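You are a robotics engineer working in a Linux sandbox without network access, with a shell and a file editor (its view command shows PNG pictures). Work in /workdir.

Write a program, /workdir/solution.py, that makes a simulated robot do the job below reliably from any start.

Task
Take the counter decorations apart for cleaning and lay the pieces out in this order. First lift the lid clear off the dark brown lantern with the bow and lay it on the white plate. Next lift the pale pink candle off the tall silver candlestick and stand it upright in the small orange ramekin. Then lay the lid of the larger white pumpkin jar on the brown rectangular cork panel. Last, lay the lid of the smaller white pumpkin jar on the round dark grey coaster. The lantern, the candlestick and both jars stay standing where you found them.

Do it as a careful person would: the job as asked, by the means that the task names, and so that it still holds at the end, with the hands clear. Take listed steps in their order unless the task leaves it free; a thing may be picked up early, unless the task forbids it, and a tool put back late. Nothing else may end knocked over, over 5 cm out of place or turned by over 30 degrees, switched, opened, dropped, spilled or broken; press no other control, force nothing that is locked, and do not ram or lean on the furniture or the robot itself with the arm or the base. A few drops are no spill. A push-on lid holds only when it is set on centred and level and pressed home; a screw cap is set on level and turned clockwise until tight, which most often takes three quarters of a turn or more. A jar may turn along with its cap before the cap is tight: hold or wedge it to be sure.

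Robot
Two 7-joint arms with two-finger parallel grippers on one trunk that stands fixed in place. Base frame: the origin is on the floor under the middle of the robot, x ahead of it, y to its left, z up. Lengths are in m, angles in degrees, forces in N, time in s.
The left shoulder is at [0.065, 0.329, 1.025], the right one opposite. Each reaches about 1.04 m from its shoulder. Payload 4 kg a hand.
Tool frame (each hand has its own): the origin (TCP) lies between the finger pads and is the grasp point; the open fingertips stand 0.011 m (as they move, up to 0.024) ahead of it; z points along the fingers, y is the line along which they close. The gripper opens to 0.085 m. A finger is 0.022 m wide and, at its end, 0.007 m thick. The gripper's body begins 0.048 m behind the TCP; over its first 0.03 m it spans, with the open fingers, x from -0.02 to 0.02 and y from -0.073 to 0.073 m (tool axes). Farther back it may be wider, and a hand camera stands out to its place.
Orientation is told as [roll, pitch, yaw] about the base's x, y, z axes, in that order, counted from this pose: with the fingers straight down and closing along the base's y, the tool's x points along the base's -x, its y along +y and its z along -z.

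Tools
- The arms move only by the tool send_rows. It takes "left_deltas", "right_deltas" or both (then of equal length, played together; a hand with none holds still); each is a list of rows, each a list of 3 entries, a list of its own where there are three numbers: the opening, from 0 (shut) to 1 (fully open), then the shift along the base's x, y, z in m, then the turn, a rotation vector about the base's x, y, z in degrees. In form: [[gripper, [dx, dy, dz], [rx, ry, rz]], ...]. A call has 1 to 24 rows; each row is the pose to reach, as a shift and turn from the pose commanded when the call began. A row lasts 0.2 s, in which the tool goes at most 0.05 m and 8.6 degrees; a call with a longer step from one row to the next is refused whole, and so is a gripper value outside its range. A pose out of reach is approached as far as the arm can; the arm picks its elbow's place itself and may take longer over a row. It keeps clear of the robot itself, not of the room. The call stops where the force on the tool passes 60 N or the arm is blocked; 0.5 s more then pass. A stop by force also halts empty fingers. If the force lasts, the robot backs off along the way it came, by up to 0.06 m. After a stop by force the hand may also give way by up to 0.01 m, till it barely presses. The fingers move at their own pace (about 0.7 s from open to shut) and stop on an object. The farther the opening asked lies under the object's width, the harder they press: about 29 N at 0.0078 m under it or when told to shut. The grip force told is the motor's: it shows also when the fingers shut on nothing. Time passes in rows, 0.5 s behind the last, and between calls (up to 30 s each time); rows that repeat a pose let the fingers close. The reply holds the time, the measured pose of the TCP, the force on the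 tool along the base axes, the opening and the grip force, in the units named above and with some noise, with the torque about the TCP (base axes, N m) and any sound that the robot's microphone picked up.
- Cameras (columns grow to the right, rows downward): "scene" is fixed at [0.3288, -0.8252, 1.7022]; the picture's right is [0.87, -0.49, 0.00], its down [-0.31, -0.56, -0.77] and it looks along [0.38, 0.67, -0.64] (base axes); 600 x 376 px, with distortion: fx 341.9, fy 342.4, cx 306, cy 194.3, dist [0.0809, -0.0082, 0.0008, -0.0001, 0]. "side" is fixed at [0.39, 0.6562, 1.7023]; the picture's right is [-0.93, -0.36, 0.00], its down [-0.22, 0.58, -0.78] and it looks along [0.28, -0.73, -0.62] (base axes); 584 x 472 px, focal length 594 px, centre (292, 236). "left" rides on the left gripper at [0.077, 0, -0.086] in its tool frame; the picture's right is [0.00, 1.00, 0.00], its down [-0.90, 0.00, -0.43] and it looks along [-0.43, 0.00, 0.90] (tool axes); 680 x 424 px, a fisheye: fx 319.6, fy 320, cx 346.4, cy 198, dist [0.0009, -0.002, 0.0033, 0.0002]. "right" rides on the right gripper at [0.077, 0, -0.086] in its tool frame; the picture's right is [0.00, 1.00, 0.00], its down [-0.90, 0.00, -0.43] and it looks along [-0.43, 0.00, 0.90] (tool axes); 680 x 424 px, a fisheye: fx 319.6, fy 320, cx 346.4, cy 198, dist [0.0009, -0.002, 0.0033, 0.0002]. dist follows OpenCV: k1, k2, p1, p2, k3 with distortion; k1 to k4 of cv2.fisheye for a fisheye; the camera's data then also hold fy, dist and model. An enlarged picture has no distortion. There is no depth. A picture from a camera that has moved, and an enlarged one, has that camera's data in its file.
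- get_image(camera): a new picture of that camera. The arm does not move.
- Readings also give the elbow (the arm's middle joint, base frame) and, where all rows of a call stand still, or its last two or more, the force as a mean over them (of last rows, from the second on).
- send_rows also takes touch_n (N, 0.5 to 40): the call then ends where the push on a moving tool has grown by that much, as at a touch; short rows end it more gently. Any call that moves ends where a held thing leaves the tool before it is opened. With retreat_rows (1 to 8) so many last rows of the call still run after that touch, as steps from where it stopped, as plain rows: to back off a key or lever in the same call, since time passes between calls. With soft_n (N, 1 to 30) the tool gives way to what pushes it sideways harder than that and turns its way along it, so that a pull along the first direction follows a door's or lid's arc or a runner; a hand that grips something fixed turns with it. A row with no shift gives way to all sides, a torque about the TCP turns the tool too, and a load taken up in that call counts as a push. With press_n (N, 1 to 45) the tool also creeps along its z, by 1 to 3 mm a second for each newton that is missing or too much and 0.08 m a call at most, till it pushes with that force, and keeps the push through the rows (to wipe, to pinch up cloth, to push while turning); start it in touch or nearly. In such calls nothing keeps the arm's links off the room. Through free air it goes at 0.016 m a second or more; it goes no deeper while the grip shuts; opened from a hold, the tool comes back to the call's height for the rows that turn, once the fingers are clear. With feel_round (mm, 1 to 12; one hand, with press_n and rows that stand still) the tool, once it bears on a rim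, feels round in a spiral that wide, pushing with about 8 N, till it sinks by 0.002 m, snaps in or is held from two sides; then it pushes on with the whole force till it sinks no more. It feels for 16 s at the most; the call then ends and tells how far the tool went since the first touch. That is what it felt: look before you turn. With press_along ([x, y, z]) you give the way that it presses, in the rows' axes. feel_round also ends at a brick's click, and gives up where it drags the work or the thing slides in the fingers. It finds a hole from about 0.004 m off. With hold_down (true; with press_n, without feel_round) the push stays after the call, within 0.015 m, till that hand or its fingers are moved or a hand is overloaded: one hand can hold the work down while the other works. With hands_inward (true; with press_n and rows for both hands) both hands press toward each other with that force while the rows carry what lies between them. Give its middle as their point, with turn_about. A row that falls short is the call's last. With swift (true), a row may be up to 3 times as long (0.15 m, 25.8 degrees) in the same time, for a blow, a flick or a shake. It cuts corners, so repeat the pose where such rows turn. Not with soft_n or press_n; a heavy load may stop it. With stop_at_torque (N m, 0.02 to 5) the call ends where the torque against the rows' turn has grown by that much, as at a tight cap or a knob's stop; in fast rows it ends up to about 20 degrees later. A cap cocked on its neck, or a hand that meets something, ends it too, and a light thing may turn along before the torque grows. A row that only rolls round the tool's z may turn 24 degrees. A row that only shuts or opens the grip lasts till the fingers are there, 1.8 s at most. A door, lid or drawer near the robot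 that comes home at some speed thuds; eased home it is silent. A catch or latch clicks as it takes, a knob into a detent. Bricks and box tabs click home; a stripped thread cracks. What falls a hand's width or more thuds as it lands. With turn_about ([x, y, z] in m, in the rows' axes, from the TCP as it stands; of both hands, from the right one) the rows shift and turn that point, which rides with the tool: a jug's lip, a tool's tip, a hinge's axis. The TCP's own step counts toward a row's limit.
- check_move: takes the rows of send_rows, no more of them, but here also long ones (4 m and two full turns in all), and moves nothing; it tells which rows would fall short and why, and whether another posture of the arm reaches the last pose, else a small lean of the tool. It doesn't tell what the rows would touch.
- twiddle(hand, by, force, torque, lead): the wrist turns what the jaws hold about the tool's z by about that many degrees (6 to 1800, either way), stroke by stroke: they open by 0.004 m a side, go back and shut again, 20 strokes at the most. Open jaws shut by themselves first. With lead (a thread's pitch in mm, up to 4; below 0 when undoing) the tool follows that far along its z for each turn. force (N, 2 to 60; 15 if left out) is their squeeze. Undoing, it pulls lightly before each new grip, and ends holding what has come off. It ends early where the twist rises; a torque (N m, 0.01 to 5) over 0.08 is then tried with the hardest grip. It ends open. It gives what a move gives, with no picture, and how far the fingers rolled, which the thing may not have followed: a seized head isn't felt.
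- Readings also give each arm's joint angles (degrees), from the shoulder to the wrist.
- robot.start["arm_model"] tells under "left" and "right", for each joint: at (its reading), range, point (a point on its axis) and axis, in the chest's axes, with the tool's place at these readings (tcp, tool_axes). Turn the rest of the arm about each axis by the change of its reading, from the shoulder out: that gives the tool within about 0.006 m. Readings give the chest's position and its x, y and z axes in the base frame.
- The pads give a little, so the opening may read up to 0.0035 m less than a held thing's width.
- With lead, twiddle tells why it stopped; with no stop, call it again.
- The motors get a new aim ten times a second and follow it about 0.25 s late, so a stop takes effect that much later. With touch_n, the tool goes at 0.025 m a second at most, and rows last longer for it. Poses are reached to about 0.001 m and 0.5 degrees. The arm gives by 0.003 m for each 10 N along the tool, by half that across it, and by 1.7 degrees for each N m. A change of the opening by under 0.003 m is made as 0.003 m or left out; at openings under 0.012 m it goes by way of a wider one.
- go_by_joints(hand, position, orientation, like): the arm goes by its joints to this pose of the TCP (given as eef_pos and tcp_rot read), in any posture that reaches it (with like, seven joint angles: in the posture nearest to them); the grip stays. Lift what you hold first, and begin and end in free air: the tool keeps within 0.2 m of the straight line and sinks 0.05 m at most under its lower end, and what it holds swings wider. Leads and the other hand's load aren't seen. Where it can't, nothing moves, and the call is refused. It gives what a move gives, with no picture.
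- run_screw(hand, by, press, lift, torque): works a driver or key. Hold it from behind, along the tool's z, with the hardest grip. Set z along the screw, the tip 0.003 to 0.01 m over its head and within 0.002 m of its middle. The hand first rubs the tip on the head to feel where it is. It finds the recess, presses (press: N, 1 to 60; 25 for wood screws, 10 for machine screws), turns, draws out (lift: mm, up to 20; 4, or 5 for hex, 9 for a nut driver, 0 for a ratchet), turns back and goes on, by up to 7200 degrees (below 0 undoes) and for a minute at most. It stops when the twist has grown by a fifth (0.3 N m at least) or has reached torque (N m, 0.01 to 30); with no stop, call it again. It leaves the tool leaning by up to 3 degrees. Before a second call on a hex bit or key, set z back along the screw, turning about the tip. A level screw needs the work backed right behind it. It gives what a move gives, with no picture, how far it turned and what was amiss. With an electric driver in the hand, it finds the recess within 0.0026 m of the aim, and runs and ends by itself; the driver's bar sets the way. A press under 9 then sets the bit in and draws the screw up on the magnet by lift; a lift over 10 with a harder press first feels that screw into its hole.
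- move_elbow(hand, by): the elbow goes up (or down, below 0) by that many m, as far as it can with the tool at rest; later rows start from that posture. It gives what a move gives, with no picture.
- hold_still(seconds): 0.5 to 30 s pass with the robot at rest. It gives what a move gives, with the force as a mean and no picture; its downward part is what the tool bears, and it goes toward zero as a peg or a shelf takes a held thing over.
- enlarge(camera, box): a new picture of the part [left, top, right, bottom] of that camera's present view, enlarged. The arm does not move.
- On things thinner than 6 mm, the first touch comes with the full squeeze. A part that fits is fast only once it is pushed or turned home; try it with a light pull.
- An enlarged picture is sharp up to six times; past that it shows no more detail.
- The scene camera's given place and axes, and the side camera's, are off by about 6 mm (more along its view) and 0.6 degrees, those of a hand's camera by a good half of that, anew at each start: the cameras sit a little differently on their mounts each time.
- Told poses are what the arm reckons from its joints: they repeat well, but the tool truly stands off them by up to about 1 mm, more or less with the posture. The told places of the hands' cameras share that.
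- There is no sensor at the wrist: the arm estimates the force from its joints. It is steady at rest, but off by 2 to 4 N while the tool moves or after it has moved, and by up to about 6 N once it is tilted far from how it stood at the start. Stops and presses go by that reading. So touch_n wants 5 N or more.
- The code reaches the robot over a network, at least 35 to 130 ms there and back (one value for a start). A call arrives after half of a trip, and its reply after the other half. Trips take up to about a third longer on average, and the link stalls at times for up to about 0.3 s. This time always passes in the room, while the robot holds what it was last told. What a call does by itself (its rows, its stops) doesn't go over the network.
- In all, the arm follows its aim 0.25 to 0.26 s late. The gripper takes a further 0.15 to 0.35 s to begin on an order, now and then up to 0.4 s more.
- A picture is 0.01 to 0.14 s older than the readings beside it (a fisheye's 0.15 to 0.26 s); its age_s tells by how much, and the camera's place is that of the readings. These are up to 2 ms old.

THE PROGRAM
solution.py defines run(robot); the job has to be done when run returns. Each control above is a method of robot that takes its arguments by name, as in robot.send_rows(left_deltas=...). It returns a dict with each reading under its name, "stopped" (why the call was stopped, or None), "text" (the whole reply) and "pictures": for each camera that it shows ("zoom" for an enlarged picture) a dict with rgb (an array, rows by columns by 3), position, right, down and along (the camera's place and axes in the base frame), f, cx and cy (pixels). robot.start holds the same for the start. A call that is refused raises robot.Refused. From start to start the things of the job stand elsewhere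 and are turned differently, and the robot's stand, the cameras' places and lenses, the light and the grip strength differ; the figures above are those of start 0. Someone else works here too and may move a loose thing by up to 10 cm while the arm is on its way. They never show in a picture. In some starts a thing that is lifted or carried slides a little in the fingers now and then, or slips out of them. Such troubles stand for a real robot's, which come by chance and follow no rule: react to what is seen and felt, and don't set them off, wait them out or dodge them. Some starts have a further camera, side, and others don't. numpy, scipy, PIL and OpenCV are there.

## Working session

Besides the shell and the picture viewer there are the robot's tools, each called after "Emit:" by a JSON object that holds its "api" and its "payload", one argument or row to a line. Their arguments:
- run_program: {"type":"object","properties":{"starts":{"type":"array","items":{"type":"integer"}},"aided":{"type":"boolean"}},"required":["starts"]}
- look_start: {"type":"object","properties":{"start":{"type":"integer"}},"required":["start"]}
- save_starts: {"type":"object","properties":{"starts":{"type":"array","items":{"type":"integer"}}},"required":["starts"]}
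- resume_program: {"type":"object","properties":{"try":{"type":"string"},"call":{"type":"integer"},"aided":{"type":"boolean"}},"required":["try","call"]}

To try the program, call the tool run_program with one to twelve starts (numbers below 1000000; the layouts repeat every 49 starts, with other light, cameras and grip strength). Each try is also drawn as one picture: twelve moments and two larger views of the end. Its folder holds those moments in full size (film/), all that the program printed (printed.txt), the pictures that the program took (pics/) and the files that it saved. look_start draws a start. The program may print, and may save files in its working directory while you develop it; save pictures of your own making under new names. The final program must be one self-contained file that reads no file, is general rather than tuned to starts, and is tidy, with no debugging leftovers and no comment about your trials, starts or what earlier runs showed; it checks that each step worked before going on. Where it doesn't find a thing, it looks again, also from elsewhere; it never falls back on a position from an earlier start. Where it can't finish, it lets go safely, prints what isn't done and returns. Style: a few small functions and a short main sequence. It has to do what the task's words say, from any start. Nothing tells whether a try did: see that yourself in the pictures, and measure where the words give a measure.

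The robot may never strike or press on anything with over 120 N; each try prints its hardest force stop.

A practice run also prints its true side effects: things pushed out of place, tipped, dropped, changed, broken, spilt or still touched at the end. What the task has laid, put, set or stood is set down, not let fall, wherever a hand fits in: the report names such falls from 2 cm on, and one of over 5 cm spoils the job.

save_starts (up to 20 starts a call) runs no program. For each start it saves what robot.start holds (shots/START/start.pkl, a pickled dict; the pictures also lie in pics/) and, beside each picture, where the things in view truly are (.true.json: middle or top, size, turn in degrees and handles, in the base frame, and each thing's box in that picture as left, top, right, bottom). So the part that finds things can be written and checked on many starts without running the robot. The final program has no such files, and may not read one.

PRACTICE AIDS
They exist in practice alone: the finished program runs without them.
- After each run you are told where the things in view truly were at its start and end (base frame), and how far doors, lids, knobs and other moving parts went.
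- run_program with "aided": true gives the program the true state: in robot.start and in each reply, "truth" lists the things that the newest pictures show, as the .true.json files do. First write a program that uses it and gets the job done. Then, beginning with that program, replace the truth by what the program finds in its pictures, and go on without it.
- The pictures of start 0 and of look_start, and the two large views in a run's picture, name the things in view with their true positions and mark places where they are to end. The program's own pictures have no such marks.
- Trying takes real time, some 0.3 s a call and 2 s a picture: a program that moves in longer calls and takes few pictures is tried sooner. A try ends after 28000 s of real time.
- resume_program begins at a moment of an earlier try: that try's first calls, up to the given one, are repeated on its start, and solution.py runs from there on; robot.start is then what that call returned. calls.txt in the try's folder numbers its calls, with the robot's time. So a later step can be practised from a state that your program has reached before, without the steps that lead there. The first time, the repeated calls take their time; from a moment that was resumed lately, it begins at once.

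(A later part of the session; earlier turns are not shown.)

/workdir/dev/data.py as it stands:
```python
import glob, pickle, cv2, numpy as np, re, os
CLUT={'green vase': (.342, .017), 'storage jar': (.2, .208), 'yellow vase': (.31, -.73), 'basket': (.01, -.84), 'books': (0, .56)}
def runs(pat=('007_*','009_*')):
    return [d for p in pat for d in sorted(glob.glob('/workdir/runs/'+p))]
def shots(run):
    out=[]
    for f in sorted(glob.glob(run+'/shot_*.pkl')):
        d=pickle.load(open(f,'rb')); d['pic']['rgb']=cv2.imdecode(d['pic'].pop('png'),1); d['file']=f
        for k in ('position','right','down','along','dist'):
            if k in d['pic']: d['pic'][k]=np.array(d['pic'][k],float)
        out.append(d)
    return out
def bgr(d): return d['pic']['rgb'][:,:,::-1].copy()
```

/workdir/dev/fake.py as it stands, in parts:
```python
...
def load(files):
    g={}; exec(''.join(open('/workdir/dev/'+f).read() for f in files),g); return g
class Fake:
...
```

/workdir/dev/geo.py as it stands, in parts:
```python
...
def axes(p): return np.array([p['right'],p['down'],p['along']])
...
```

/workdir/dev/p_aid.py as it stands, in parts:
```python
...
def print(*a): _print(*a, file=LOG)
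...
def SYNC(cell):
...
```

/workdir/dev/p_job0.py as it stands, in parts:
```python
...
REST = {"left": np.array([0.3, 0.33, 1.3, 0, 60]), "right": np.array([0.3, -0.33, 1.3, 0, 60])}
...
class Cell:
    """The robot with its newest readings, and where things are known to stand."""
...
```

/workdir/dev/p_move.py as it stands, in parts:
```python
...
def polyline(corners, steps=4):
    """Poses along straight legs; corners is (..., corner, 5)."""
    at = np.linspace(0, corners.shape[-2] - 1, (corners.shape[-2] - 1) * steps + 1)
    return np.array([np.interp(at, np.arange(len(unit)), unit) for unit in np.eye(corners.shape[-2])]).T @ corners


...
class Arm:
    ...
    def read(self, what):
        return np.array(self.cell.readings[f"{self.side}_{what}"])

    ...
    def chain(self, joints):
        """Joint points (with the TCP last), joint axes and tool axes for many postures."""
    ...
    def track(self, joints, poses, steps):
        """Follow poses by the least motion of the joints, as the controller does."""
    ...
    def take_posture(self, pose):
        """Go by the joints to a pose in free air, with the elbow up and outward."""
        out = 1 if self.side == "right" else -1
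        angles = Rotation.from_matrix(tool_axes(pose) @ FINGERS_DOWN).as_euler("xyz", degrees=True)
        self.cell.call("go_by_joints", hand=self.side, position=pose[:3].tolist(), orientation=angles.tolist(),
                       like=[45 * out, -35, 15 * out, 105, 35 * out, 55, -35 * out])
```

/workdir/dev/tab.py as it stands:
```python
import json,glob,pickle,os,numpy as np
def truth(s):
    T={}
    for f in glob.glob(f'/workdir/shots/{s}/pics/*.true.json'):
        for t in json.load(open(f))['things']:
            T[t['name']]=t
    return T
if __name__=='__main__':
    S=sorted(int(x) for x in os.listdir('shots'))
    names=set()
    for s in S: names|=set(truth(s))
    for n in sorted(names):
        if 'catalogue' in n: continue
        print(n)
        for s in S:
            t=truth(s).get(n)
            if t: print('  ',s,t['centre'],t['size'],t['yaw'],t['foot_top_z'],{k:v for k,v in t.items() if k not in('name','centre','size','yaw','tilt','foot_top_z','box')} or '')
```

Emit:
{"api": "run_program", "payload": {
  "starts": [0,5,21,50,53,56,58,61,63,65,67,70],
  "aided": true
}}

```text
start 0: the program crashed; ended at 26 s after 9 calls; force stops 0; side effects: none; picture: runs/017_start0/film.png
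truly, at the start (base frame, m): lantern lid middle [0.67, 0.15, 1.154], turned -90.0 degrees; side plate middle [0.65, -0.07, 0.925], turned -90.0 degrees; mauve cone candle middle [0.67, 0.32, 1.265], turned -90.0 degrees; orange ramekin middle [0.882, 0.187, 0.938], turned 70.0 degrees; large pumpkin jar lid middle [0.93, -0.18, 1.131], turned -90.0 degrees; blistered cork panel middle [0.66, -0.284, 0.922], turned -176.0 degrees; small pumpkin jar lid middle [0.9, -0.395, 1.111], turned -90.0 degrees; slate coaster middle [0.583, -0.482, 0.918], turned 87.0 degrees; silver candlestick middle [0.67, 0.32, 1.065], turned -90.0 degrees; brown candle lantern middle [0.662, 0.15, 1.057], turned -90.0 degrees; home catalogue middle [0.668, 0.593, 0.991], turned -96.0 degrees; home catalogue middle [0.669, 0.574, 0.952], turned -86.0 degrees; home catalogue middle [0.68, 0.583, 0.979], turned -90.0 degrees; home catalogue middle [0.682, 0.576, 0.967], turned -89.0 degrees; home catalogue middle [0.674, 0.581, 0.937], turned -86.0 degrees; home catalogue middle [0.67, 0.586, 0.923], turned -95.0 degrees
truly, at the end (base frame, m): lantern lid middle [0.67, 0.15, 1.154], turned -90.0 degrees; side plate middle [0.65, -0.07, 0.925], turned -90.0 degrees; mauve cone candle middle [0.67, 0.32, 1.265], turned -90.0 degrees; orange ramekin middle [0.882, 0.187, 0.938], turned 70.0 degrees; large pumpkin jar lid middle [0.93, -0.18, 1.131], turned -90.0 degrees; blistered cork panel middle [0.66, -0.284, 0.922], turned -176.0 degrees; small pumpkin jar lid middle [0.9, -0.395, 1.111], turned -90.0 degrees; slate coaster middle [0.583, -0.482, 0.918], turned 87.0 degrees
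Traceback (most recent call last):
  File "solution.py", line 415, in run
    arm.go(np.array(pose), 0.045)
    ~~~~~~^^^^^^^^^^^^^^^^^^^^^^^
  File "solution.py", line 239, in go
    return self.follow(np.array([self.pose, goal]), stride, **options)
           ~~~~~~~~~~~^^^^^^^^^^^^^^^^^^^^^^^^^^^^^^^^^^^^^^^^^^^^^^^^
  File "solution.py", line 235, in follow
    raise Trouble(f"the {self.side} arm fell short: {reply['stopped']}")
<run_path>.Trouble: the left arm fell short: None

start 5: the program crashed; ended at 27 s after 9 calls; force stops 0; side effects: none; picture: runs/017_start5/film.png
truly, at the start (base frame, m): lantern lid middle [0.67, 0.15, 1.154], turned -90.0 degrees; side plate middle [0.65, -0.07, 0.925], turned -90.0 degrees; mauve cone candle middle [0.67, 0.32, 1.265], turned -90.0 degrees; orange ramekin middle [0.833, 0.232, 0.938], turned 0.0 degrees; large pumpkin jar lid middle [0.93, -0.18, 1.131], turned -90.0 degrees; blistered cork panel middle [0.67, -0.26, 0.922], turned 0.0 degrees; small pumpkin jar lid middle [0.9, -0.395, 1.111], turned -90.0 degrees; slate coaster middle [0.73, -0.462, 0.918], turned -103.0 degrees; silver candlestick middle [0.67, 0.32, 1.065], turned -90.0 degrees; brown candle lantern middle [0.662, 0.15, 1.057], turned -90.0 degrees; home catalogue middle [0.668, 0.593, 0.991], turned -96.0 degrees; home catalogue middle [0.669, 0.574, 0.952], turned -86.0 degrees; home catalogue middle [0.68, 0.583, 0.979], turned -90.0 degrees; home catalogue middle [0.682, 0.576, 0.967], turned -89.0 degrees; home catalogue middle [0.674, 0.581, 0.937], turned -86.0 degrees; home catalogue middle [0.67, 0.586, 0.923], turned -95.0 degrees
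truly, at the end (base frame, m): lantern lid middle [0.67, 0.15, 1.154], turned -90.0 degrees; side plate middle [0.65, -0.07, 0.925], turned -90.0 degrees; mauve cone candle middle [0.67, 0.32, 1.265], turned -90.0 degrees; orange ramekin middle [0.833, 0.232, 0.938], turned 0.0 degrees; large pumpkin jar lid middle [0.93, -0.18, 1.131], turned -90.0 degrees; blistered cork panel middle [0.67, -0.26, 0.922], turned 0.0 degrees; small pumpkin jar lid middle [0.9, -0.395, 1.111], turned -90.0 degrees; slate coaster middle [0.73, -0.462, 0.918], turned -103.0 degrees
Traceback (most recent call last):
  File "solution.py", line 415, in run
    arm.go(np.array(pose), 0.045)
    ~~~~~~^^^^^^^^^^^^^^^^^^^^^^^
  File "solution.py", line 239, in go
    return self.follow(np.array([self.pose, goal]), stride, **options)
           ~~~~~~~~~~~^^^^^^^^^^^^^^^^^^^^^^^^^^^^^^^^^^^^^^^^^^^^^^^^
  File "solution.py", line 235, in follow
    raise Trouble(f"the {self.side} arm fell short: {reply['stopped']}")
<run_path>.Trouble: the left arm fell short: None

start 21: the program crashed; ended at 25 s after 9 calls; force stops 0; side effects: none; picture: runs/017_start21/film.png
truly, at the start (base frame, m): lantern lid middle [0.62, 0.2, 1.154], turned -90.0 degrees; side plate middle [0.6, -0.02, 0.925], turned -90.0 degrees; mauve cone candle middle [0.62, 0.37, 1.265], turned -90.0 degrees; orange ramekin middle [0.947, 0.054, 0.938], turned 110.0 degrees; large pumpkin jar lid middle [0.88, -0.13, 1.131], turned -90.0 degrees; blistered cork panel middle [0.62, -0.21, 0.922], turned 0.0 degrees; small pumpkin jar lid middle [0.85, -0.345, 1.111], turned -90.0 degrees; slate coaster middle [0.569, -0.337, 0.918], turned 7.0 degrees; silver candlestick middle [0.62,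 0.37, 1.065], turned -90.0 degrees; brown candle lantern middle [0.612, 0.2, 1.057], turned -90.0 degrees; sewing basket lid middle [0.629, -0.64, 1.094], turned to -0.0 degrees (shut 0.0, open 100.0); home catalogue middle [0.618, 0.643, 0.991], turned -96.0 degrees; home catalogue middle [0.619, 0.624, 0.952], turned -86.0 degrees; home catalogue middle [0.63, 0.633, 0.979], turned -90.0 degrees; home catalogue middle [0.632, 0.626, 0.967], turned -89.0 degrees; wicker sewing basket middle [0.63, -0.64, 0.997], turned -90.0 degrees
truly, at the end (base frame, m): lantern lid middle [0.62, 0.2, 1.154], turned -90.0 degrees; side plate middle [0.6, -0.02, 0.925], turned -90.0 degrees; mauve cone candle middle [0.62, 0.37, 1.265], turned -90.0 degrees; orange ramekin middle [0.947, 0.054, 0.938], turned 110.0 degrees; large pumpkin jar lid middle [0.88, -0.13, 1.131], turned -90.0 degrees; blistered cork panel middle [0.62, -0.21, 0.922], turned 0.0 degrees; small pumpkin jar lid middle [0.85, -0.345, 1.111], turned -90.0 degrees; slate coaster middle [0.569, -0.337, 0.918], turned 7.0 degrees
truly, parts that move: sewing basket lid turns from 0 (shut) to 100 (open) degrees: -0 at the start, -0 to -0 on the way, -0 at the end
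Traceback (most recent call last):
  File "solution.py", line 415, in run
    arm.go(np.array(pose), 0.045)
    ~~~~~~^^^^^^^^^^^^^^^^^^^^^^^
  File "solution.py", line 239, in go
    return self.follow(np.array([self.pose, goal]), stride, **options)
           ~~~~~~~~~~~^^^^^^^^^^^^^^^^^^^^^^^^^^^^^^^^^^^^^^^^^^^^^^^^
  File "solution.py", line 235, in follow
    raise Trouble(f"the {self.side} arm fell short: {reply['stopped']}")
<run_path>.Trouble: the left arm fell short: None

start 50: the program crashed; ended at 26 s after 9 calls; force stops 0; side effects: none; picture: runs/017_start50/film.png
truly, at the start (base frame, m): lantern lid middle [0.62, 0.15, 1.154], turned -90.0 degrees; side plate middle [0.6, -0.07, 0.925], turned -90.0 degrees; mauve cone candle middle [0.62, 0.32, 1.265], turned -90.0 degrees; orange ramekin middle [0.976, 0.044, 0.938], turned -114.0 degrees; large pumpkin jar lid middle [0.88, -0.18, 1.131], turned -90.0 degrees; blistered cork panel middle [0.62, -0.26, 0.922], turned 0.0 degrees; small pumpkin jar lid middle [0.85, -0.395, 1.111], turned -90.0 degrees; slate coaster middle [0.658, -0.431, 0.918], turned 166.0 degrees; silver candlestick middle [0.62, 0.32, 1.065], turned -90.0 degrees; brown candle lantern middle [0.612, 0.15, 1.057], turned -90.0 degrees; home catalogue middle [0.618, 0.593, 0.991], turned -96.0 degrees; home catalogue middle [0.619, 0.574, 0.952], turned -86.0 degrees; home catalogue middle [0.63, 0.583, 0.979], turned -90.0 degrees; home catalogue middle [0.632, 0.576, 0.967], turned -89.0 degrees; home catalogue middle [0.624, 0.581, 0.937], turned -86.0 degrees; home catalogue middle [0.62, 0.586, 0.923], turned -95.0 degrees
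truly, at the end (base frame, m): lantern lid middle [0.62, 0.15, 1.154], turned -90.0 degrees; side plate middle [0.6, -0.07, 0.925], turned -90.0 degrees; mauve cone candle middle [0.62, 0.32, 1.265], turned -90.0 degrees; orange ramekin middle [0.976, 0.044, 0.938], turned -114.0 degrees; large pumpkin jar lid middle [0.88, -0.18, 1.131], turned -90.0 degrees; blistered cork panel middle [0.62, -0.26, 0.922], turned 0.0 degrees; small pumpkin jar lid middle [0.85, -0.395, 1.111], turned -90.0 degrees; slate coaster middle [0.658, -0.431, 0.918], turned 166.0 degrees; brown candle lantern middle [0.612, 0.15, 1.057], turned -90.0 degrees
truly, parts that move: sewing basket lid turns from 0 (shut) to 100 (open) degrees: -0 at the start, -0 to -0 on the way, -0 at the end
Traceback (most recent call last):
  File "solution.py", line 415, in run
    arm.go(np.array(pose), 0.045)
    ~~~~~~^^^^^^^^^^^^^^^^^^^^^^^
  File "solution.py", line 239, in go
    return self.follow(np.array([self.pose, goal]), stride, **options)
           ~~~~~~~~~~~^^^^^^^^^^^^^^^^^^^^^^^^^^^^^^^^^^^^^^^^^^^^^^^^
  File "solution.py", line 235, in follow
    raise Trouble(f"the {self.side} arm fell short: {reply['stopped']}")
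<run_path>.Trouble: the left arm fell short: None

start 53: the program crashed; ended at 27 s after 9 calls; force stops 0; side effects: none; picture: runs/017_start53/film.png
truly, at the start (base frame, m): lantern lid middle [0.62, 0.15, 1.154], turned -90.0 degrees; side plate middle [0.554, -0.067, 0.925], turned 4.0 degrees; mauve cone candle middle [0.62, 0.32, 1.265], turned -90.0 degrees; orange ramekin middle [0.789, 0.068, 0.938], turned -156.0 degrees; large pumpkin jar lid middle [0.88, -0.18, 1.131], turned -90.0 degrees; blistered cork panel middle [0.62, -0.26, 0.922], turned 0.0 degrees; small pumpkin jar lid middle [0.85, -0.395, 1.111], turned -90.0 degrees; slate coaster middle [0.595, -0.401, 0.918], turned -45.0 degrees; silver candlestick middle [0.62, 0.32, 1.065], turned -90.0 degrees; brown candle lantern middle [0.612, 0.15, 1.057], turned -90.0 degrees; home catalogue middle [0.618, 0.593, 0.991], turned -96.0 degrees; home catalogue middle [0.619, 0.574, 0.952], turned -86.0 degrees; home catalogue middle [0.63, 0.583, 0.979], turned -90.0 degrees; home catalogue middle [0.632, 0.576, 0.967], turned -89.0 degrees; home catalogue middle [0.624, 0.581, 0.937], turned -86.0 degrees; home catalogue middle [0.62, 0.586, 0.923], turned -95.0 degrees
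truly, at the end (base frame, m): lantern lid middle [0.62, 0.15, 1.154], turned -90.0 degrees; side plate middle [0.554, -0.067, 0.925], turned 4.0 degrees; mauve cone candle middle [0.62, 0.32, 1.265], turned -90.0 degrees; orange ramekin middle [0.789, 0.068, 0.938], turned -156.0 degrees; large pumpkin jar lid middle [0.88, -0.18, 1.131], turned -90.0 degrees; blistered cork panel middle [0.62, -0.26, 0.922], turned 0.0 degrees; small pumpkin jar lid middle [0.85, -0.395, 1.111], turned -90.0 degrees; slate coaster middle [0.595, -0.401, 0.918], turned -45.0 degrees; brown candle lantern middle [0.612, 0.15, 1.057], turned -90.0 degrees
truly, parts that move: sewing basket lid turns from 0 (shut) to 100 (open) degrees: -0 at the start, -0 to -0 on the way, -0 at the end
Traceback (most recent call last):
  File "solution.py", line 415, in run
    arm.go(np.array(pose), 0.045)
    ~~~~~~^^^^^^^^^^^^^^^^^^^^^^^
  File "solution.py", line 239, in go
    return self.follow(np.array([self.pose, goal]), stride, **options)
           ~~~~~~~~~~~^^^^^^^^^^^^^^^^^^^^^^^^^^^^^^^^^^^^^^^^^^^^^^^^
  File "solution.py", line 235, in follow
    raise Trouble(f"the {self.side} arm fell short: {reply['stopped']}")
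<run_path>.Trouble: the left arm fell short: None

start 56: the program crashed; ended at 25 s after 9 calls; force stops 0; side effects: none; picture: runs/017_start56/film.png
truly, at the start (base frame, m): lantern lid middle [0.67, 0.25, 1.154], turned -90.0 degrees; side plate middle [0.65, 0.03, 0.925], turned -90.0 degrees; mauve cone candle middle [0.67, 0.42, 1.265], turned -90.0 degrees; orange ramekin middle [0.817, 0.183, 0.938], turned 2.0 degrees; large pumpkin jar lid middle [0.93, -0.08, 1.131], turned -90.0 degrees; blistered cork panel middle [0.67, -0.16, 0.922], turned 0.0 degrees; small pumpkin jar lid middle [0.9, -0.295, 1.111], turned -90.0 degrees; slate coaster middle [0.637, -0.384, 0.918], turned -109.0 degrees; brown candle lantern middle [0.662, 0.25, 1.057], turned -90.0 degrees; silver candlestick middle [0.67, 0.42, 1.065], turned -90.0 degrees; sewing basket lid middle [0.679, -0.59, 1.094], turned to -0.0 degrees (shut 0.0, open 100.0); wicker sewing basket middle [0.68, -0.59, 0.997], turned -90.0 degrees
truly, at the end (base frame, m): lantern lid middle [0.67, 0.25, 1.154], turned -90.0 degrees; side plate middle [0.65, 0.03, 0.925], turned -90.0 degrees; mauve cone candle middle [0.67, 0.42, 1.265], turned -90.0 degrees; orange ramekin middle [0.817, 0.183, 0.938], turned 2.0 degrees; large pumpkin jar lid middle [0.93, -0.08, 1.131], turned -90.0 degrees; blistered cork panel middle [0.67, -0.16, 0.922], turned 0.0 degrees; small pumpkin jar lid middle [0.9, -0.295, 1.111], turned -90.0 degrees; slate coaster middle [0.637, -0.384, 0.918], turned -109.0 degrees
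truly, parts that move: sewing basket lid turns from 0 (shut) to 100 (open) degrees: -0 at the start, -0 to -0 on the way, -0 at the end
Traceback (most recent call last):
  File "solution.py", line 415, in run
    arm.go(np.array(pose), 0.045)
    ~~~~~~^^^^^^^^^^^^^^^^^^^^^^^
  File "solution.py", line 239, in go
    return self.follow(np.array([self.pose, goal]), stride, **options)
           ~~~~~~~~~~~^^^^^^^^^^^^^^^^^^^^^^^^^^^^^^^^^^^^^^^^^^^^^^^^
  File "solution.py", line 235, in follow
    raise Trouble(f"the {self.side} arm fell short: {reply['stopped']}")
<run_path>.Trouble: the left arm fell short: None

start 58: the program crashed; ended at 27 s after 9 calls; force stops 0; side effects: none; picture: runs/017_start58/film.png
truly, at the start (base frame, m): lantern lid middle [0.67, 0.25, 1.154], turned -90.0 degrees; side plate middle [0.65, 0.03, 0.925], turned -90.0 degrees; mauve cone candle middle [0.67, 0.42, 1.265], turned -90.0 degrees; orange ramekin middle [0.958, 0.117, 0.938], turned -71.0 degrees; large pumpkin jar lid middle [0.93, -0.08, 1.131], turned -90.0 degrees; blistered cork panel middle [0.67, -0.16, 0.922], turned 0.0 degrees; small pumpkin jar lid middle [0.9, -0.295, 1.111], turned -90.0 degrees; slate coaster middle [0.637, -0.386, 0.918], turned -178.0 degrees; brown candle lantern middle [0.662, 0.25, 1.057], turned -90.0 degrees; silver candlestick middle [0.67, 0.42, 1.065], turned -90.0 degrees; sewing basket lid middle [0.679, -0.59, 1.094], turned to -0.0 degrees (shut 0.0, open 100.0); wicker sewing basket middle [0.68, -0.59, 0.997], turned -90.0 degrees
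truly, at the end (base frame, m): lantern lid middle [0.67, 0.25, 1.154], turned -90.0 degrees; side plate middle [0.65, 0.03, 0.925], turned -90.0 degrees; mauve cone candle middle [0.67, 0.42, 1.265], turned -90.0 degrees; orange ramekin middle [0.958, 0.117, 0.938], turned -71.0 degrees; large pumpkin jar lid middle [0.93, -0.08, 1.131], turned -90.0 degrees; blistered cork panel middle [0.67, -0.16, 0.922], turned 0.0 degrees; small pumpkin jar lid middle [0.9, -0.295, 1.111], turned -90.0 degrees; slate coaster middle [0.637, -0.386, 0.918], turned -178.0 degrees
truly, parts that move: sewing basket lid turns from 0 (shut) to 100 (open) degrees: -0 at the start, -0 to -0 on the way, -0 at the end
Traceback (most recent call last):
  File "solution.py", line 415, in run
    arm.go(np.array(pose), 0.045)
    ~~~~~~^^^^^^^^^^^^^^^^^^^^^^^
  File "solution.py", line 239, in go
    return self.follow(np.array([self.pose, goal]), stride, **options)
           ~~~~~~~~~~~^^^^^^^^^^^^^^^^^^^^^^^^^^^^^^^^^^^^^^^^^^^^^^^^
  File "solution.py", line 235, in follow
    raise Trouble(f"the {self.side} arm fell short: {reply['stopped']}")
<run_path>.Trouble: the left arm fell short: None

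start 61: the program crashed; ended at 26 s after 9 calls; force stops 0; side effects: none; picture: runs/017_start61/film.png
truly, at the start (base frame, m): lantern lid middle [0.62, 0.2, 1.154], turned -90.0 degrees; side plate middle [0.609, -0.005, 0.925], turned 94.0 degrees; mauve cone candle middle [0.62, 0.37, 1.265], turned -90.0 degrees; orange ramekin middle [0.769, 0.276, 0.938], turned 75.0 degrees; large pumpkin jar lid middle [0.88, -0.13, 1.131], turned -90.0 degrees; blistered cork panel middle [0.571, -0.215, 0.922], turned 12.0 degrees; small pumpkin jar lid middle [0.85, -0.345, 1.111], turned -90.0 degrees; slate coaster middle [0.614, -0.394, 0.918], turned 14.0 degrees; silver candlestick middle [0.62, 0.37, 1.065], turned -90.0 degrees; brown candle lantern middle [0.612, 0.2, 1.057], turned -90.0 degrees; sewing basket lid middle [0.629, -0.64, 1.094], turned to -0.0 degrees (shut 0.0, open 100.0); home catalogue middle [0.618, 0.643, 0.991], turned -96.0 degrees; home catalogue middle [0.619, 0.624, 0.952], turned -86.0 degrees; home catalogue middle [0.63, 0.633, 0.979], turned -90.0 degrees; home catalogue middle [0.632, 0.626, 0.967], turned -89.0 degrees; wicker sewing basket middle [0.63, -0.64, 0.997], turned -90.0 degrees
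truly, at the end (base frame, m): lantern lid middle [0.62, 0.2, 1.154], turned -90.0 degrees; side plate middle [0.609, -0.005, 0.925], turned 94.0 degrees; mauve cone candle middle [0.62, 0.37, 1.265], turned -90.0 degrees; orange ramekin middle [0.769, 0.276, 0.938], turned 75.0 degrees; large pumpkin jar lid middle [0.88, -0.13, 1.131], turned -90.0 degrees; blistered cork panel middle [0.571, -0.215, 0.922], turned 12.0 degrees; small pumpkin jar lid middle [0.85, -0.345, 1.111], turned -90.0 degrees; slate coaster middle [0.614, -0.394, 0.918], turned 14.0 degrees
truly, parts that move: sewing basket lid turns from 0 (shut) to 100 (open) degrees: -0 at the start, -0 to -0 on the way, -0 at the end
Traceback (most recent call last):
  File "solution.py", line 415, in run
    arm.go(np.array(pose), 0.045)
    ~~~~~~^^^^^^^^^^^^^^^^^^^^^^^
  File "solution.py", line 239, in go
    return self.follow(np.array([self.pose, goal]), stride, **options)
           ~~~~~~~~~~~^^^^^^^^^^^^^^^^^^^^^^^^^^^^^^^^^^^^^^^^^^^^^^^^
  File "solution.py", line 235, in follow
    raise Trouble(f"the {self.side} arm fell short: {reply['stopped']}")
<run_path>.Trouble: the left arm fell short: None

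start 63: the program crashed; ended at 26 s after 9 calls; force stops 0; side effects: none; picture: runs/017_start63/film.png
truly, at the start (base frame, m): lantern lid middle [0.67, 0.2, 1.154], turned -90.0 degrees; side plate middle [0.611, -0.017, 0.925], turned 174.0 degrees; mauve cone candle middle [0.67, 0.37, 1.265], turned -90.0 degrees; orange ramekin middle [0.832, 0.142, 0.938], turned -17.0 degrees; large pumpkin jar lid middle [0.93, -0.13, 1.131], turned -90.0 degrees; blistered cork panel middle [0.614, -0.228, 0.922], turned 8.0 degrees; small pumpkin jar lid middle [0.9, -0.345, 1.111], turned -90.0 degrees; slate coaster middle [0.692, -0.431, 0.918], turned 112.0 degrees; silver candlestick middle [0.67, 0.37, 1.065], turned -90.0 degrees; brown candle lantern middle [0.662, 0.2, 1.057], turned -90.0 degrees; sewing basket lid middle [0.679, -0.64, 1.094], turned to -0.0 degrees (shut 0.0, open 100.0); home catalogue middle [0.668, 0.643, 0.991], turned -96.0 degrees; home catalogue middle [0.669, 0.624, 0.952], turned -86.0 degrees
truly, at the end (base frame, m): lantern lid middle [0.67, 0.2, 1.154], turned -90.0 degrees; side plate middle [0.611, -0.017, 0.925], turned 174.0 degrees; mauve cone candle middle [0.67, 0.37, 1.265], turned -90.0 degrees; orange ramekin middle [0.832, 0.142, 0.938], turned -17.0 degrees; large pumpkin jar lid middle [0.93, -0.13, 1.131], turned -90.0 degrees; blistered cork panel middle [0.614, -0.228, 0.922], turned 8.0 degrees; small pumpkin jar lid middle [0.9, -0.345, 1.111], turned -90.0 degrees; slate coaster middle [0.692, -0.431, 0.918], turned 112.0 degrees
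truly, parts that move: sewing basket lid turns from 0 (shut) to 100 (open) degrees: -0 at the start, -0 to -0 on the way, -0 at the end
Traceback (most recent call last):
  File "solution.py", line 415, in run
    arm.go(np.array(pose), 0.045)
    ~~~~~~^^^^^^^^^^^^^^^^^^^^^^^
  File "solution.py", line 239, in go
    return self.follow(np.array([self.pose, goal]), stride, **options)
           ~~~~~~~~~~~^^^^^^^^^^^^^^^^^^^^^^^^^^^^^^^^^^^^^^^^^^^^^^^^
  File "solution.py", line 235, in follow
    raise Trouble(f"the {self.side} arm fell short: {reply['stopped']}")
<run_path>.Trouble: the left arm fell short: None

start 65: the program crashed; ended at 26 s after 9 calls; force stops 0; side effects: none; picture: runs/017_start65/film.png
truly, at the start (base frame, m): lantern lid middle [0.62, 0.15, 1.154], turned -90.0 degrees; side plate middle [0.6, -0.07, 0.925], turned -90.0 degrees; mauve cone candle middle [0.62, 0.32, 1.265], turned -90.0 degrees; orange ramekin middle [0.91, 0.045, 0.938], turned 103.0 degrees; large pumpkin jar lid middle [0.88, -0.18, 1.131], turned -90.0 degrees; blistered cork panel middle [0.62, -0.26, 0.922], turned 0.0 degrees; small pumpkin jar lid middle [0.85, -0.395, 1.111], turned -90.0 degrees; slate coaster middle [0.573, -0.481, 0.918], turned -161.0 degrees; silver candlestick middle [0.62, 0.32, 1.065], turned -90.0 degrees; brown candle lantern middle [0.612, 0.15, 1.057], turned -90.0 degrees; home catalogue middle [0.618, 0.593, 0.991], turned -96.0 degrees; home catalogue middle [0.619, 0.574, 0.952], turned -86.0 degrees; home catalogue middle [0.63, 0.583, 0.979], turned -90.0 degrees; home catalogue middle [0.632, 0.576, 0.967], turned -89.0 degrees; home catalogue middle [0.624, 0.581, 0.937], turned -86.0 degrees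; home catalogue middle [0.62, 0.586, 0.923], turned -95.0 degrees
truly, at the end (base frame, m): lantern lid middle [0.62, 0.15, 1.154], turned -90.0 degrees; side plate middle [0.6, -0.07, 0.925], turned -90.0 degrees; mauve cone candle middle [0.62, 0.32, 1.265], turned -90.0 degrees; orange ramekin middle [0.91, 0.045, 0.938], turned 103.0 degrees; large pumpkin jar lid middle [0.88, -0.18, 1.131], turned -90.0 degrees; blistered cork panel middle [0.62, -0.26, 0.922], turned 0.0 degrees; small pumpkin jar lid middle [0.85, -0.395, 1.111], turned -90.0 degrees; slate coaster middle [0.573, -0.481, 0.918], turned -161.0 degrees; brown candle lantern middle [0.612, 0.15, 1.057], turned -90.0 degrees
truly, parts that move: sewing basket lid turns from 0 (shut) to 100 (open) degrees: -0 at the start, -0 to -0 on the way, -0 at the end
Traceback (most recent call last):
  File "solution.py", line 415, in run
    arm.go(np.array(pose), 0.045)
    ~~~~~~^^^^^^^^^^^^^^^^^^^^^^^
  File "solution.py", line 239, in go
    return self.follow(np.array([self.pose, goal]), stride, **options)
           ~~~~~~~~~~~^^^^^^^^^^^^^^^^^^^^^^^^^^^^^^^^^^^^^^^^^^^^^^^^
  File "solution.py", line 235, in follow
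    raise Trouble(f"the {self.side} arm fell short: {reply['stopped']}")
<run_path>.Trouble: the left arm fell short: None

start 67: the program crashed; ended at 26 s after 9 calls; force stops 0; side effects: none; picture: runs/017_start67/film.png
truly, at the start (base frame, m): lantern lid middle [0.62, 0.2, 1.154], turned -90.0 degrees; side plate middle [0.6, -0.02, 0.925], turned -90.0 degrees; mauve cone candle middle [0.62, 0.37, 1.265], turned -90.0 degrees; orange ramekin middle [0.811, 0.173, 0.938], turned 90.0 degrees; large pumpkin jar lid middle [0.88, -0.13, 1.131], turned -90.0 degrees; blistered cork panel middle [0.578, -0.213, 0.922], turned 3.0 degrees; small pumpkin jar lid middle [0.85, -0.345, 1.111], turned -90.0 degrees; slate coaster middle [0.522, -0.388, 0.918], turned -13.0 degrees; silver candlestick middle [0.62, 0.37, 1.065], turned -90.0 degrees; brown candle lantern middle [0.612, 0.2, 1.057], turned -90.0 degrees; sewing basket lid middle [0.629, -0.64, 1.094], turned to -0.0 degrees (shut 0.0, open 100.0); home catalogue middle [0.618, 0.643, 0.991], turned -96.0 degrees; home catalogue middle [0.619, 0.624, 0.952], turned -86.0 degrees; home catalogue middle [0.63, 0.633, 0.979], turned -90.0 degrees; home catalogue middle [0.632, 0.626, 0.967], turned -89.0 degrees; wicker sewing basket middle [0.63, -0.64, 0.997], turned -90.0 degrees
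truly, at the end (base frame, m): lantern lid middle [0.62, 0.2, 1.154], turned -90.0 degrees; side plate middle [0.6, -0.02, 0.925], turned -90.0 degrees; mauve cone candle middle [0.62, 0.37, 1.265], turned -90.0 degrees; orange ramekin middle [0.811, 0.173, 0.938], turned 90.0 degrees; large pumpkin jar lid middle [0.88, -0.13, 1.131], turned -90.0 degrees; blistered cork panel middle [0.578, -0.213, 0.922], turned 3.0 degrees; small pumpkin jar lid middle [0.85, -0.345, 1.111], turned -90.0 degrees; slate coaster middle [0.522, -0.388, 0.918], turned -13.0 degrees
truly, parts that move: sewing basket lid turns from 0 (shut) to 100 (open) degrees: -0 at the start, -0 to -0 on the way, -0 at the end
Traceback (most recent call last):
  File "solution.py", line 415, in run
    arm.go(np.array(pose), 0.045)
    ~~~~~~^^^^^^^^^^^^^^^^^^^^^^^
  File "solution.py", line 239, in go
    return self.follow(np.array([self.pose, goal]), stride, **options)
           ~~~~~~~~~~~^^^^^^^^^^^^^^^^^^^^^^^^^^^^^^^^^^^^^^^^^^^^^^^^
  File "solution.py", line 235, in follow
    raise Trouble(f"the {self.side} arm fell short: {reply['stopped']}")
<run_path>.Trouble: the left arm fell short: None

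start 70: the program crashed; ended at 26 s after 9 calls; force stops 0; side effects: none; picture: runs/017_start70/film.png
truly, at the start (base frame, m): lantern lid middle [0.62, 0.2, 1.154], turned -90.0 degrees; side plate middle [0.6, -0.02, 0.925], turned -90.0 degrees; mauve cone candle middle [0.62, 0.37, 1.265], turned -90.0 degrees; orange ramekin middle [0.947, 0.054, 0.938], turned 110.0 degrees; large pumpkin jar lid middle [0.88, -0.13, 1.131], turned -90.0 degrees; blistered cork panel middle [0.62, -0.21, 0.922], turned 0.0 degrees; small pumpkin jar lid middle [0.85, -0.345, 1.111], turned -90.0 degrees; slate coaster middle [0.569, -0.337, 0.918], turned 7.0 degrees; silver candlestick middle [0.62, 0.37, 1.065], turned -90.0 degrees; brown candle lantern middle [0.612, 0.2, 1.057], turned -90.0 degrees; sewing basket lid middle [0.629, -0.64, 1.094], turned to -0.0 degrees (shut 0.0, open 100.0); home catalogue middle [0.618, 0.643, 0.991], turned -96.0 degrees; home catalogue middle [0.619, 0.624, 0.952], turned -86.0 degrees; home catalogue middle [0.63, 0.633, 0.979], turned -90.0 degrees; home catalogue middle [0.632, 0.626, 0.967], turned -89.0 degrees; wicker sewing basket middle [0.63, -0.64, 0.997], turned -90.0 degrees
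truly, at the end (base frame, m): lantern lid middle [0.62, 0.2, 1.154], turned -90.0 degrees; side plate middle [0.6, -0.02, 0.925], turned -90.0 degrees; mauve cone candle middle [0.62, 0.37, 1.265], turned -90.0 degrees; orange ramekin middle [0.947, 0.054, 0.938], turned 110.0 degrees; large pumpkin jar lid middle [0.88, -0.13, 1.131], turned -90.0 degrees; blistered cork panel middle [0.62, -0.21, 0.922], turned 0.0 degrees; small pumpkin jar lid middle [0.85, -0.345, 1.111], turned -90.0 degrees; slate coaster middle [0.569, -0.337, 0.918], turned 7.0 degrees
truly, parts that move: sewing basket lid turns from 0 (shut) to 100 (open) degrees: -0 at the start, -0 to -0 on the way, -0 at the end
Traceback (most recent call last):
  File "solution.py", line 415, in run
    arm.go(np.array(pose), 0.045)
    ~~~~~~^^^^^^^^^^^^^^^^^^^^^^^
  File "solution.py", line 239, in go
    return self.follow(np.array([self.pose, goal]), stride, **options)
           ~~~~~~~~~~~^^^^^^^^^^^^^^^^^^^^^^^^^^^^^^^^^^^^^^^^^^^^^^^^
  File "solution.py", line 235, in follow
    raise Trouble(f"the {self.side} arm fell short: {reply['stopped']}")
<run_path>.Trouble: the left arm fell short: None
```

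```bash
cd /workdir/dev; cat ../runs/017_start0/log.txt | tail -3; cat > t9.py <<'E'
from fake import *
g=load(['p_head.py','p_move.py','p_job0.py','p_aid.py']); globals().update({k:v for k,v in g.items() if k not in('print','Fake')})
F=Fake(g,0); cell=Cell(F); SYNC(cell)
for arm in cell.arms.values():
    arm.take_posture(REST[arm.side]); sg=1 if arm.side=='left' else -1
    print(arm.side,np.degrees(arm.limits).round().tolist())
    for P in ([0.3,.08,1.3,0,62],[0.33,.1,1.45,0,54],[0.33,.1,1.4,0,56],[0.36,.1,1.42,0,52],[0.4,.1,1.45,0,45],[0.4,.1,1.42,0,45],[0.4,.1,1.45,-20,45],[0.42,.1,1.45,0,50],[0.36,.1,1.45,-20,54]):
        P=np.array(P)*(1,sg,1,sg,1); q=np.radians(arm.read('joint angles'))[None]
        for p in polyline(np.array([arm.pose,P]),12): q,pts,m=arm.track(q,p[None],3)
        print(P,np.degrees(q[0]).round(),m.round(4),pts[0,3].round(2))
E
python3 t9.py
```

```text
  rows 9 left [ 0.3015  0.0819  1.3105 -0.1641 61.7004] [ 0.33  0.1   1.45  0.   54.  ] [-45.6, -59.0, -28.8, 95.2, -38.6, 72.9, 2.5] None
left [[-175.0, 175.0], [-126.0, 126.0], [-175.0, 175.0], [2.0, 145.0], [-175.0, 175.0], [-117.0, 117.0], [-175.0, 175.0]]
[ 0.3   0.08  1.3   0.   62.  ] [-52. -64. -24.  97. -47.  78.   9.] [0.] [-0.18  0.03  1.21]
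[ 0.33  0.1   1.45  0.   54.  ] [-60. -37. -30.  56. -39.  98.  -1.] [0.] [-0.07  0.11  1.36]
[ 0.33  0.1   1.4   0.   56.  ] [-57. -45. -27.  72. -41.  89.   4.] [0.] [-0.11  0.08  1.32]
[ 0.36  0.1   1.42  0.   52.  ] [-62. -38. -35.  61. -39.  93.   1.] [0.] [-0.07  0.1   1.35]
[ 0.4   0.1   1.45  0.   45.  ] [-82. -26. -56.  37. -36. 105.  -7.] [0.] [0.02 0.14 1.4 ]
[ 0.4   0.1   1.42  0.   45.  ] [-74. -30. -50.  49. -36.  99.  -4.] [0.] [-0.01  0.13  1.39]
[  0.4    0.1    1.45 -20.    45.  ] [-65. -17. -59.  46. -30.  96.   6.] [0.] [-0.    0.22  1.43]
[ 0.42  0.1   1.45  0.   50.  ] [-77. -29. -51.  45. -37.  96.  -4.] [0.] [0.01 0.13 1.39]
[  0.36   0.1    1.45 -20.    54.  ] [-48. -28. -31.  63. -40.  88.  14.] [0.] [-0.08  0.19  1.39]
right [[-175.0, 175.0], [-126.0, 126.0], [-175.0, 175.0], [2.0, 145.0], [-175.0, 175.0], [-117.0, 117.0], [-175.0, 175.0]]
[ 0.3  -0.08  1.3  -0.   62.  ] [  7. -24. -55.  96.  37.  70. -70.] [0.] [-0.11 -0.36  1.41]
[ 0.33 -0.1   1.45 -0.   54.  ] [ 21.  -3. -56.  55.  51. 103. -54.] [0.] [ 0.03 -0.35  1.44]
[ 0.33 -0.1   1.4  -0.   56.  ] [ 18. -12. -47.  72.  41.  89. -57.] [0.] [-0.02 -0.37  1.44]
[ 0.36 -0.1   1.42 -0.   52.  ] [ 26.  -4. -42.  61.  45.  96. -53.] [0.] [ 0.03 -0.35  1.44]
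[ 0.4  -0.1   1.45 -0.   45.  ] [ 39.   7. -32.  38.  49. 109. -43.] [0.] [ 0.1  -0.3   1.44]
[ 0.4  -0.1   1.42 -0.   45.  ] [ 35.   3. -30.  49.  42. 101. -46.] [0.] [ 0.08 -0.33  1.45]
[ 0.4  -0.1   1.45 20.   45.  ] [ 47.  -2.  -1.  47.  20.  94. -20.] [0.] [ 0.05 -0.35  1.45]
[ 0.42 -0.1   1.45 -0.   50.  ] [ 36.   4. -31.  46.  48. 100. -44.] [0.] [ 0.09 -0.32  1.44]
[ 0.36 -0.1   1.45 20.   54.  ] [ 44. -12. -12.  63.  27.  82. -29.] [0.] [-0.   -0.4   1.44]
```

```bash
cd /workdir/dev; cat >> t9.py <<'E'
for arm in cell.arms.values():
    print(arm.side,'rest q',arm.read('joint angles').round(),'\n',arm.chain(np.radians(arm.read('joint angles'))[None])[0][0][[0,1,3,5]].round(3).tolist(), arm.axes[0].round(3))
E
python3 t9.py | tail -4; python3 - <<'E'
import sys; sys.path.insert(0,'/workdir/dev')
from data import *
for s in shots('/workdir/runs/009_start50'):
    c=s['cam']
    if c!='scene': print(c,s['tag'],s['read'][c+'_joint angles'],s['read'][c+'_elbow'])
E
```

```text
left rest q [-37. -46.   4. 110. -34.  68.  39.] 
 [[0.06, 0.33, 0.896], [0.057, 0.334, 1.025], [-0.186, 0.152, 1.316], [0.032, 0.33, 1.455]] [ 0.  0. -1.]
right rest q [ 37. -46.  -3. 110.  35.  68. -39.] 
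 [[0.06, -0.33, 0.896], [0.063, -0.335, 1.025], [-0.179, -0.518, 1.316], [0.032, -0.33, 1.455]] [0. 0. 1.]
left survey [7.0, -37.0, 50.9, 99.5, -24.1, 69.5, 60.6] [-0.1859, 0.368, 1.3639]
left survey [-42.9, -59.0, -31.3, 96.8, -35.7, 69.9, -0.9] [-0.21, 0.0879, 1.239]
right survey [56.2, -65.4, 22.1, 98.1, 39.6, 79.6, -5.1] [-0.147, -0.65, 1.202]
right survey [2.6, -27.0, -54.6, 96.7, 32.6, 66.9, -65.6] [-0.135, -0.3471, 1.3971]
left entry lantern lid [-137.0, -33.7, -109.6, 35.7, -38.3, 99.3, -1.9] [0.2249, 0.1571, 1.372]
left carry lantern lid [-119.8, -46.0, -109.2, 36.1, -41.3, 90.8, -15.7] [0.1998, 0.0571, 1.3129]
right watch entry plate [109.5, -93.0, 61.7, 106.6, 46.9, 58.9, 35.2] [0.209, -0.7229, 1.0081]
right watch hover plate [109.6, -93.0, 61.7, 106.5, 46.9, 58.9, 35.2] [0.209, -0.7229, 1.0081]
right watch done plate [109.6, -93.0, 61.7, 106.6, 46.9, 58.9, 35.2] [0.209, -0.7229, 1.0081]
left own done plate [-120.4, -46.5, -108.4, 34.9, -42.7, 92.0, -15.7] [0.2052, 0.056, 1.3101]
right entry candle [37.3, 34.7, -51.7, 62.0, 95.0, 52.4, -73.2] [0.2518, -0.1941, 1.374]
right carry candle [15.6, 60.2, -43.1, 36.6, 96.8, 30.0, -63.7] [0.4119, -0.239, 1.2369]
left watch entry ramekin [-19.9, 16.5, -27.9, 89.5, -35.1, 25.2, 50.6] [0.168, 0.3751, 1.429]
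left watch hover ramekin [-20.0, 16.4, -27.9, 89.6, -35.1, 25.3, 50.6] [0.1668, 0.3749, 1.429]
left watch done ramekin [-20.0, 16.4, -27.9, 89.6, -35.1, 25.3, 50.6] [0.1668, 0.3749, 1.429]
right own done ramekin [15.9, 60.4, -43.7, 36.1, 96.6, 30.7, -62.4] [0.4118, -0.237, 1.2358]
right entry large lid [15.0, 21.8, 2.7, 84.2, 38.5, 7.8, -41.4] [0.2131, -0.2952, 1.4148]
right carry large lid [81.1, 20.0, 58.6, 108.4, 68.7, 40.9, -107.8] [0.091, -0.1842, 1.418]
left watch entry cork panel [11.3, 24.2, -13.6, 119.5, -120.5, 40.5, 150.3] [0.2289, 0.3021, 1.4089]
left watch hover cork panel [11.3, 24.2, -13.6, 119.5, -120.5, 40.4, 150.2] [0.2289, 0.3021, 1.4089]
left watch done cork panel [11.3, 24.2, -13.6, 119.5, -120.5, 40.4, 150.2] [0.2289, 0.3021, 1.4089]
right own done cork panel [81.0, 19.9, 58.7, 108.0, 67.7, 40.9, -106.5] [0.092, -0.185, 1.4192]
right entry small lid [125.8, -29.0, 117.2, 87.0, 42.6, 18.1, -18.5] [0.188, -0.483, 1.3949]
right carry small lid [90.6, -33.7, 91.4, 111.9, 39.5, 8.2, -3.7] [0.074, -0.5581, 1.3791]
left watch entry coaster [0.3, 50.2, -67.9, 101.3, -34.3, -21.5, 76.4] [0.3789, 0.3381, 1.2989]
left watch hover coaster [0.2, 50.3, -68.0, 101.3, -34.0, -21.6, 76.4] [0.3799, 0.338, 1.298]
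left watch done coaster [0.2, 50.3, -68.0, 101.3, -34.0, -21.5, 76.3] [0.3799, 0.338, 1.298]
right own done coaster [90.7, -33.4, 91.8, 111.8, 36.9, 8.2, -1.5] [0.0748, -0.556, 1.38]
left end [-34.5, -46.4, 3.3, 110.0, -32.6, 67.0, 36.7] [-0.1941, 0.1621, 1.315]
right end [35.1, -46.3, -2.8, 109.7, 33.0, 67.2, -36.8] [-0.186, -0.509, 1.315]
```

View /workdir/runs/017_start0/film.png

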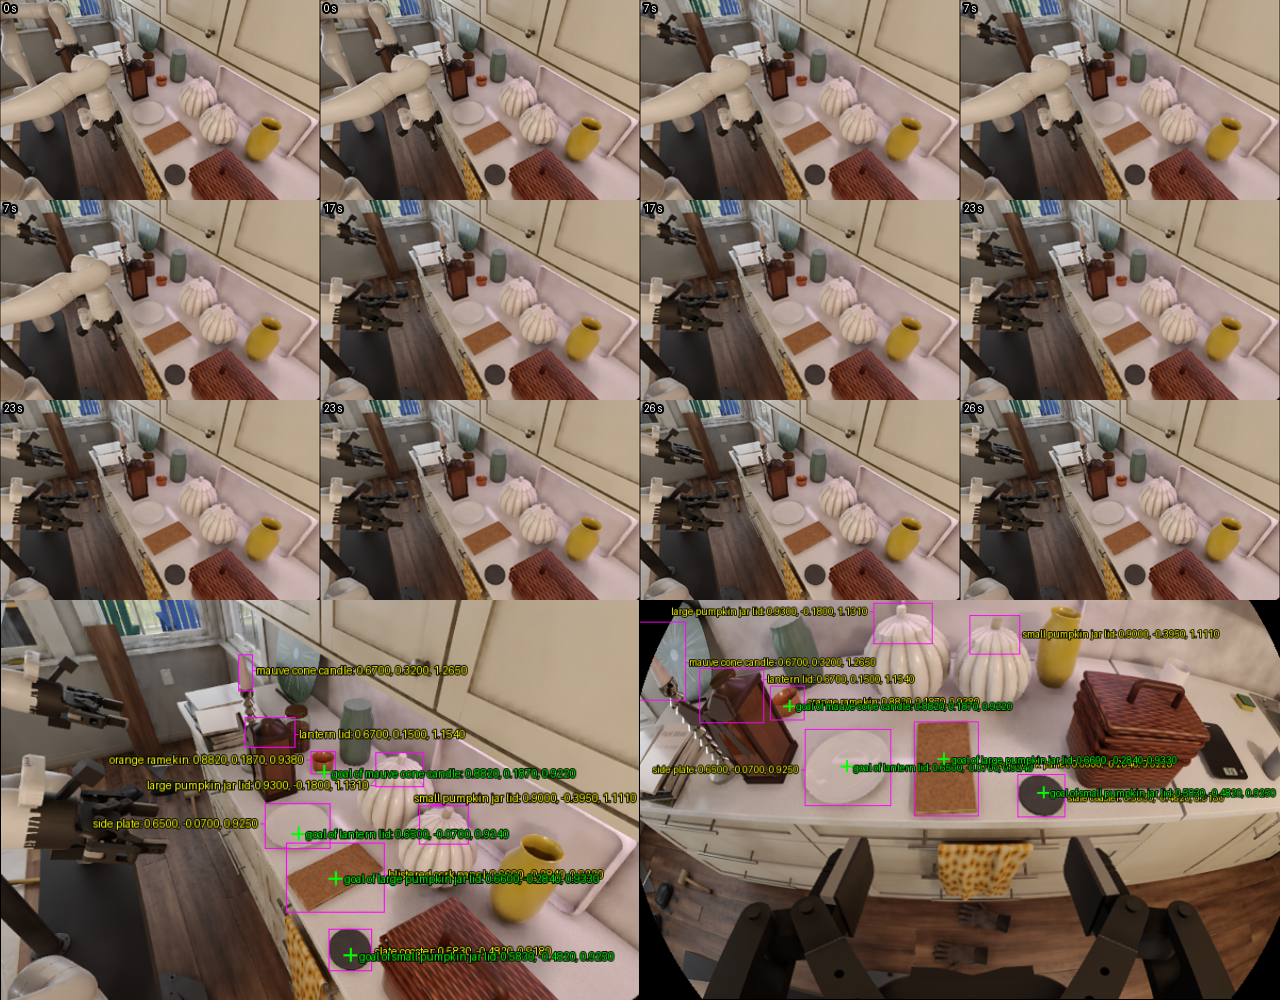

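```bash
cd /workdir/dev; python3 - <<'E'
s=open('p_move.py').read()
s=s.replace('''        out = 1 if self.side == "right" else -1\n''','').replace("like=[45 * out, -35, 15 * out, 105, 35 * out, 55, -35 * out]","like=[45, -35, 15, 105, 35, 55, -35]")
open('p_move.py','w').write(s)
t=open('../solution.py').read()
t=t.replace('''        out = 1 if self.side == "right" else -1\n''','').replace("like=[45 * out, -35, 15 * out, 105, 35 * out, 55, -35 * out]","like=[45, -35, 15, 105, 35, 55, -35]")
open('../solution.py','w').write(t)
E
python3 t9.py | tail -4
```

```text
left rest q [ 37. -46.  -3. 110.  35.  68. -39.] 
 [[0.06, 0.33, 0.896], [0.063, 0.334, 1.025], [-0.179, 0.518, 1.316], [0.032, 0.33, 1.455]] [ 0.  0. -1.]
right rest q [ 37. -46.  -3. 110.  35.  68. -39.] 
 [[0.06, -0.33, 0.896], [0.063, -0.335, 1.025], [-0.179, -0.518, 1.316], [0.032, -0.33, 1.455]] [0. 0. 1.]
```

Emit:
{"api": "run_program", "payload": {
  "starts": [0],
  "aided": true
}}

```text
start 0: the program crashed; ended at 29 s after 9 calls; force stops 0; side effects: none; picture: runs/018_start0/film.png
truly, at the start (base frame, m): lantern lid middle [0.67, 0.15, 1.154], turned -90.0 degrees; side plate middle [0.65, -0.07, 0.925], turned -90.0 degrees; mauve cone candle middle [0.67, 0.32, 1.265], turned -90.0 degrees; orange ramekin middle [0.882, 0.187, 0.938], turned 70.0 degrees; large pumpkin jar lid middle [0.93, -0.18, 1.131], turned -90.0 degrees; blistered cork panel middle [0.66, -0.284, 0.922], turned -176.0 degrees; small pumpkin jar lid middle [0.9, -0.395, 1.111], turned -90.0 degrees; slate coaster middle [0.583, -0.482, 0.918], turned 87.0 degrees; silver candlestick middle [0.67, 0.32, 1.065], turned -90.0 degrees; brown candle lantern middle [0.662, 0.15, 1.057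], turned -90.0 degrees; home catalogue middle [0.668, 0.593, 0.991], turned -96.0 degrees; home catalogue middle [0.669, 0.574, 0.952], turned -86.0 degrees; home catalogue middle [0.68, 0.583, 0.979], turned -90.0 degrees; home catalogue middle [0.682, 0.576, 0.967], turned -89.0 degrees; home catalogue middle [0.674, 0.581, 0.937], turned -86.0 degrees; home catalogue middle [0.67, 0.586, 0.923], turned -95.0 degrees
truly, at the end (base frame, m): lantern lid middle [0.67, 0.15, 1.154], turned -90.0 degrees; side plate middle [0.65, -0.07, 0.925], turned -90.0 degrees; mauve cone candle middle [0.67, 0.32, 1.265], turned -90.0 degrees; orange ramekin middle [0.882, 0.187, 0.938], turned 70.0 degrees; large pumpkin jar lid middle [0.93, -0.18, 1.131], turned -90.0 degrees; blistered cork panel middle [0.66, -0.284, 0.922], turned -176.0 degrees; small pumpkin jar lid middle [0.9, -0.395, 1.111], turned -90.0 degrees; slate coaster middle [0.583, -0.482, 0.918], turned 87.0 degrees
Traceback (most recent call last):
  File "solution.py", line 414, in run
    arm.go(np.array(pose), 0.045)
    ~~~~~~^^^^^^^^^^^^^^^^^^^^^^^
  File "solution.py", line 239, in go
    return self.follow(np.array([self.pose, goal]), stride, **options)
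           ~~~~~~~~~~~^^^^^^^^^^^^^^^^^^^^^^^^^^^^^^^^^^^^^^^^^^^^^^^^
  File "solution.py", line 235, in follow
    raise Trouble(f"the {self.side} arm fell short: {reply['stopped']}")
<run_path>.Trouble: the left arm fell short: None
```

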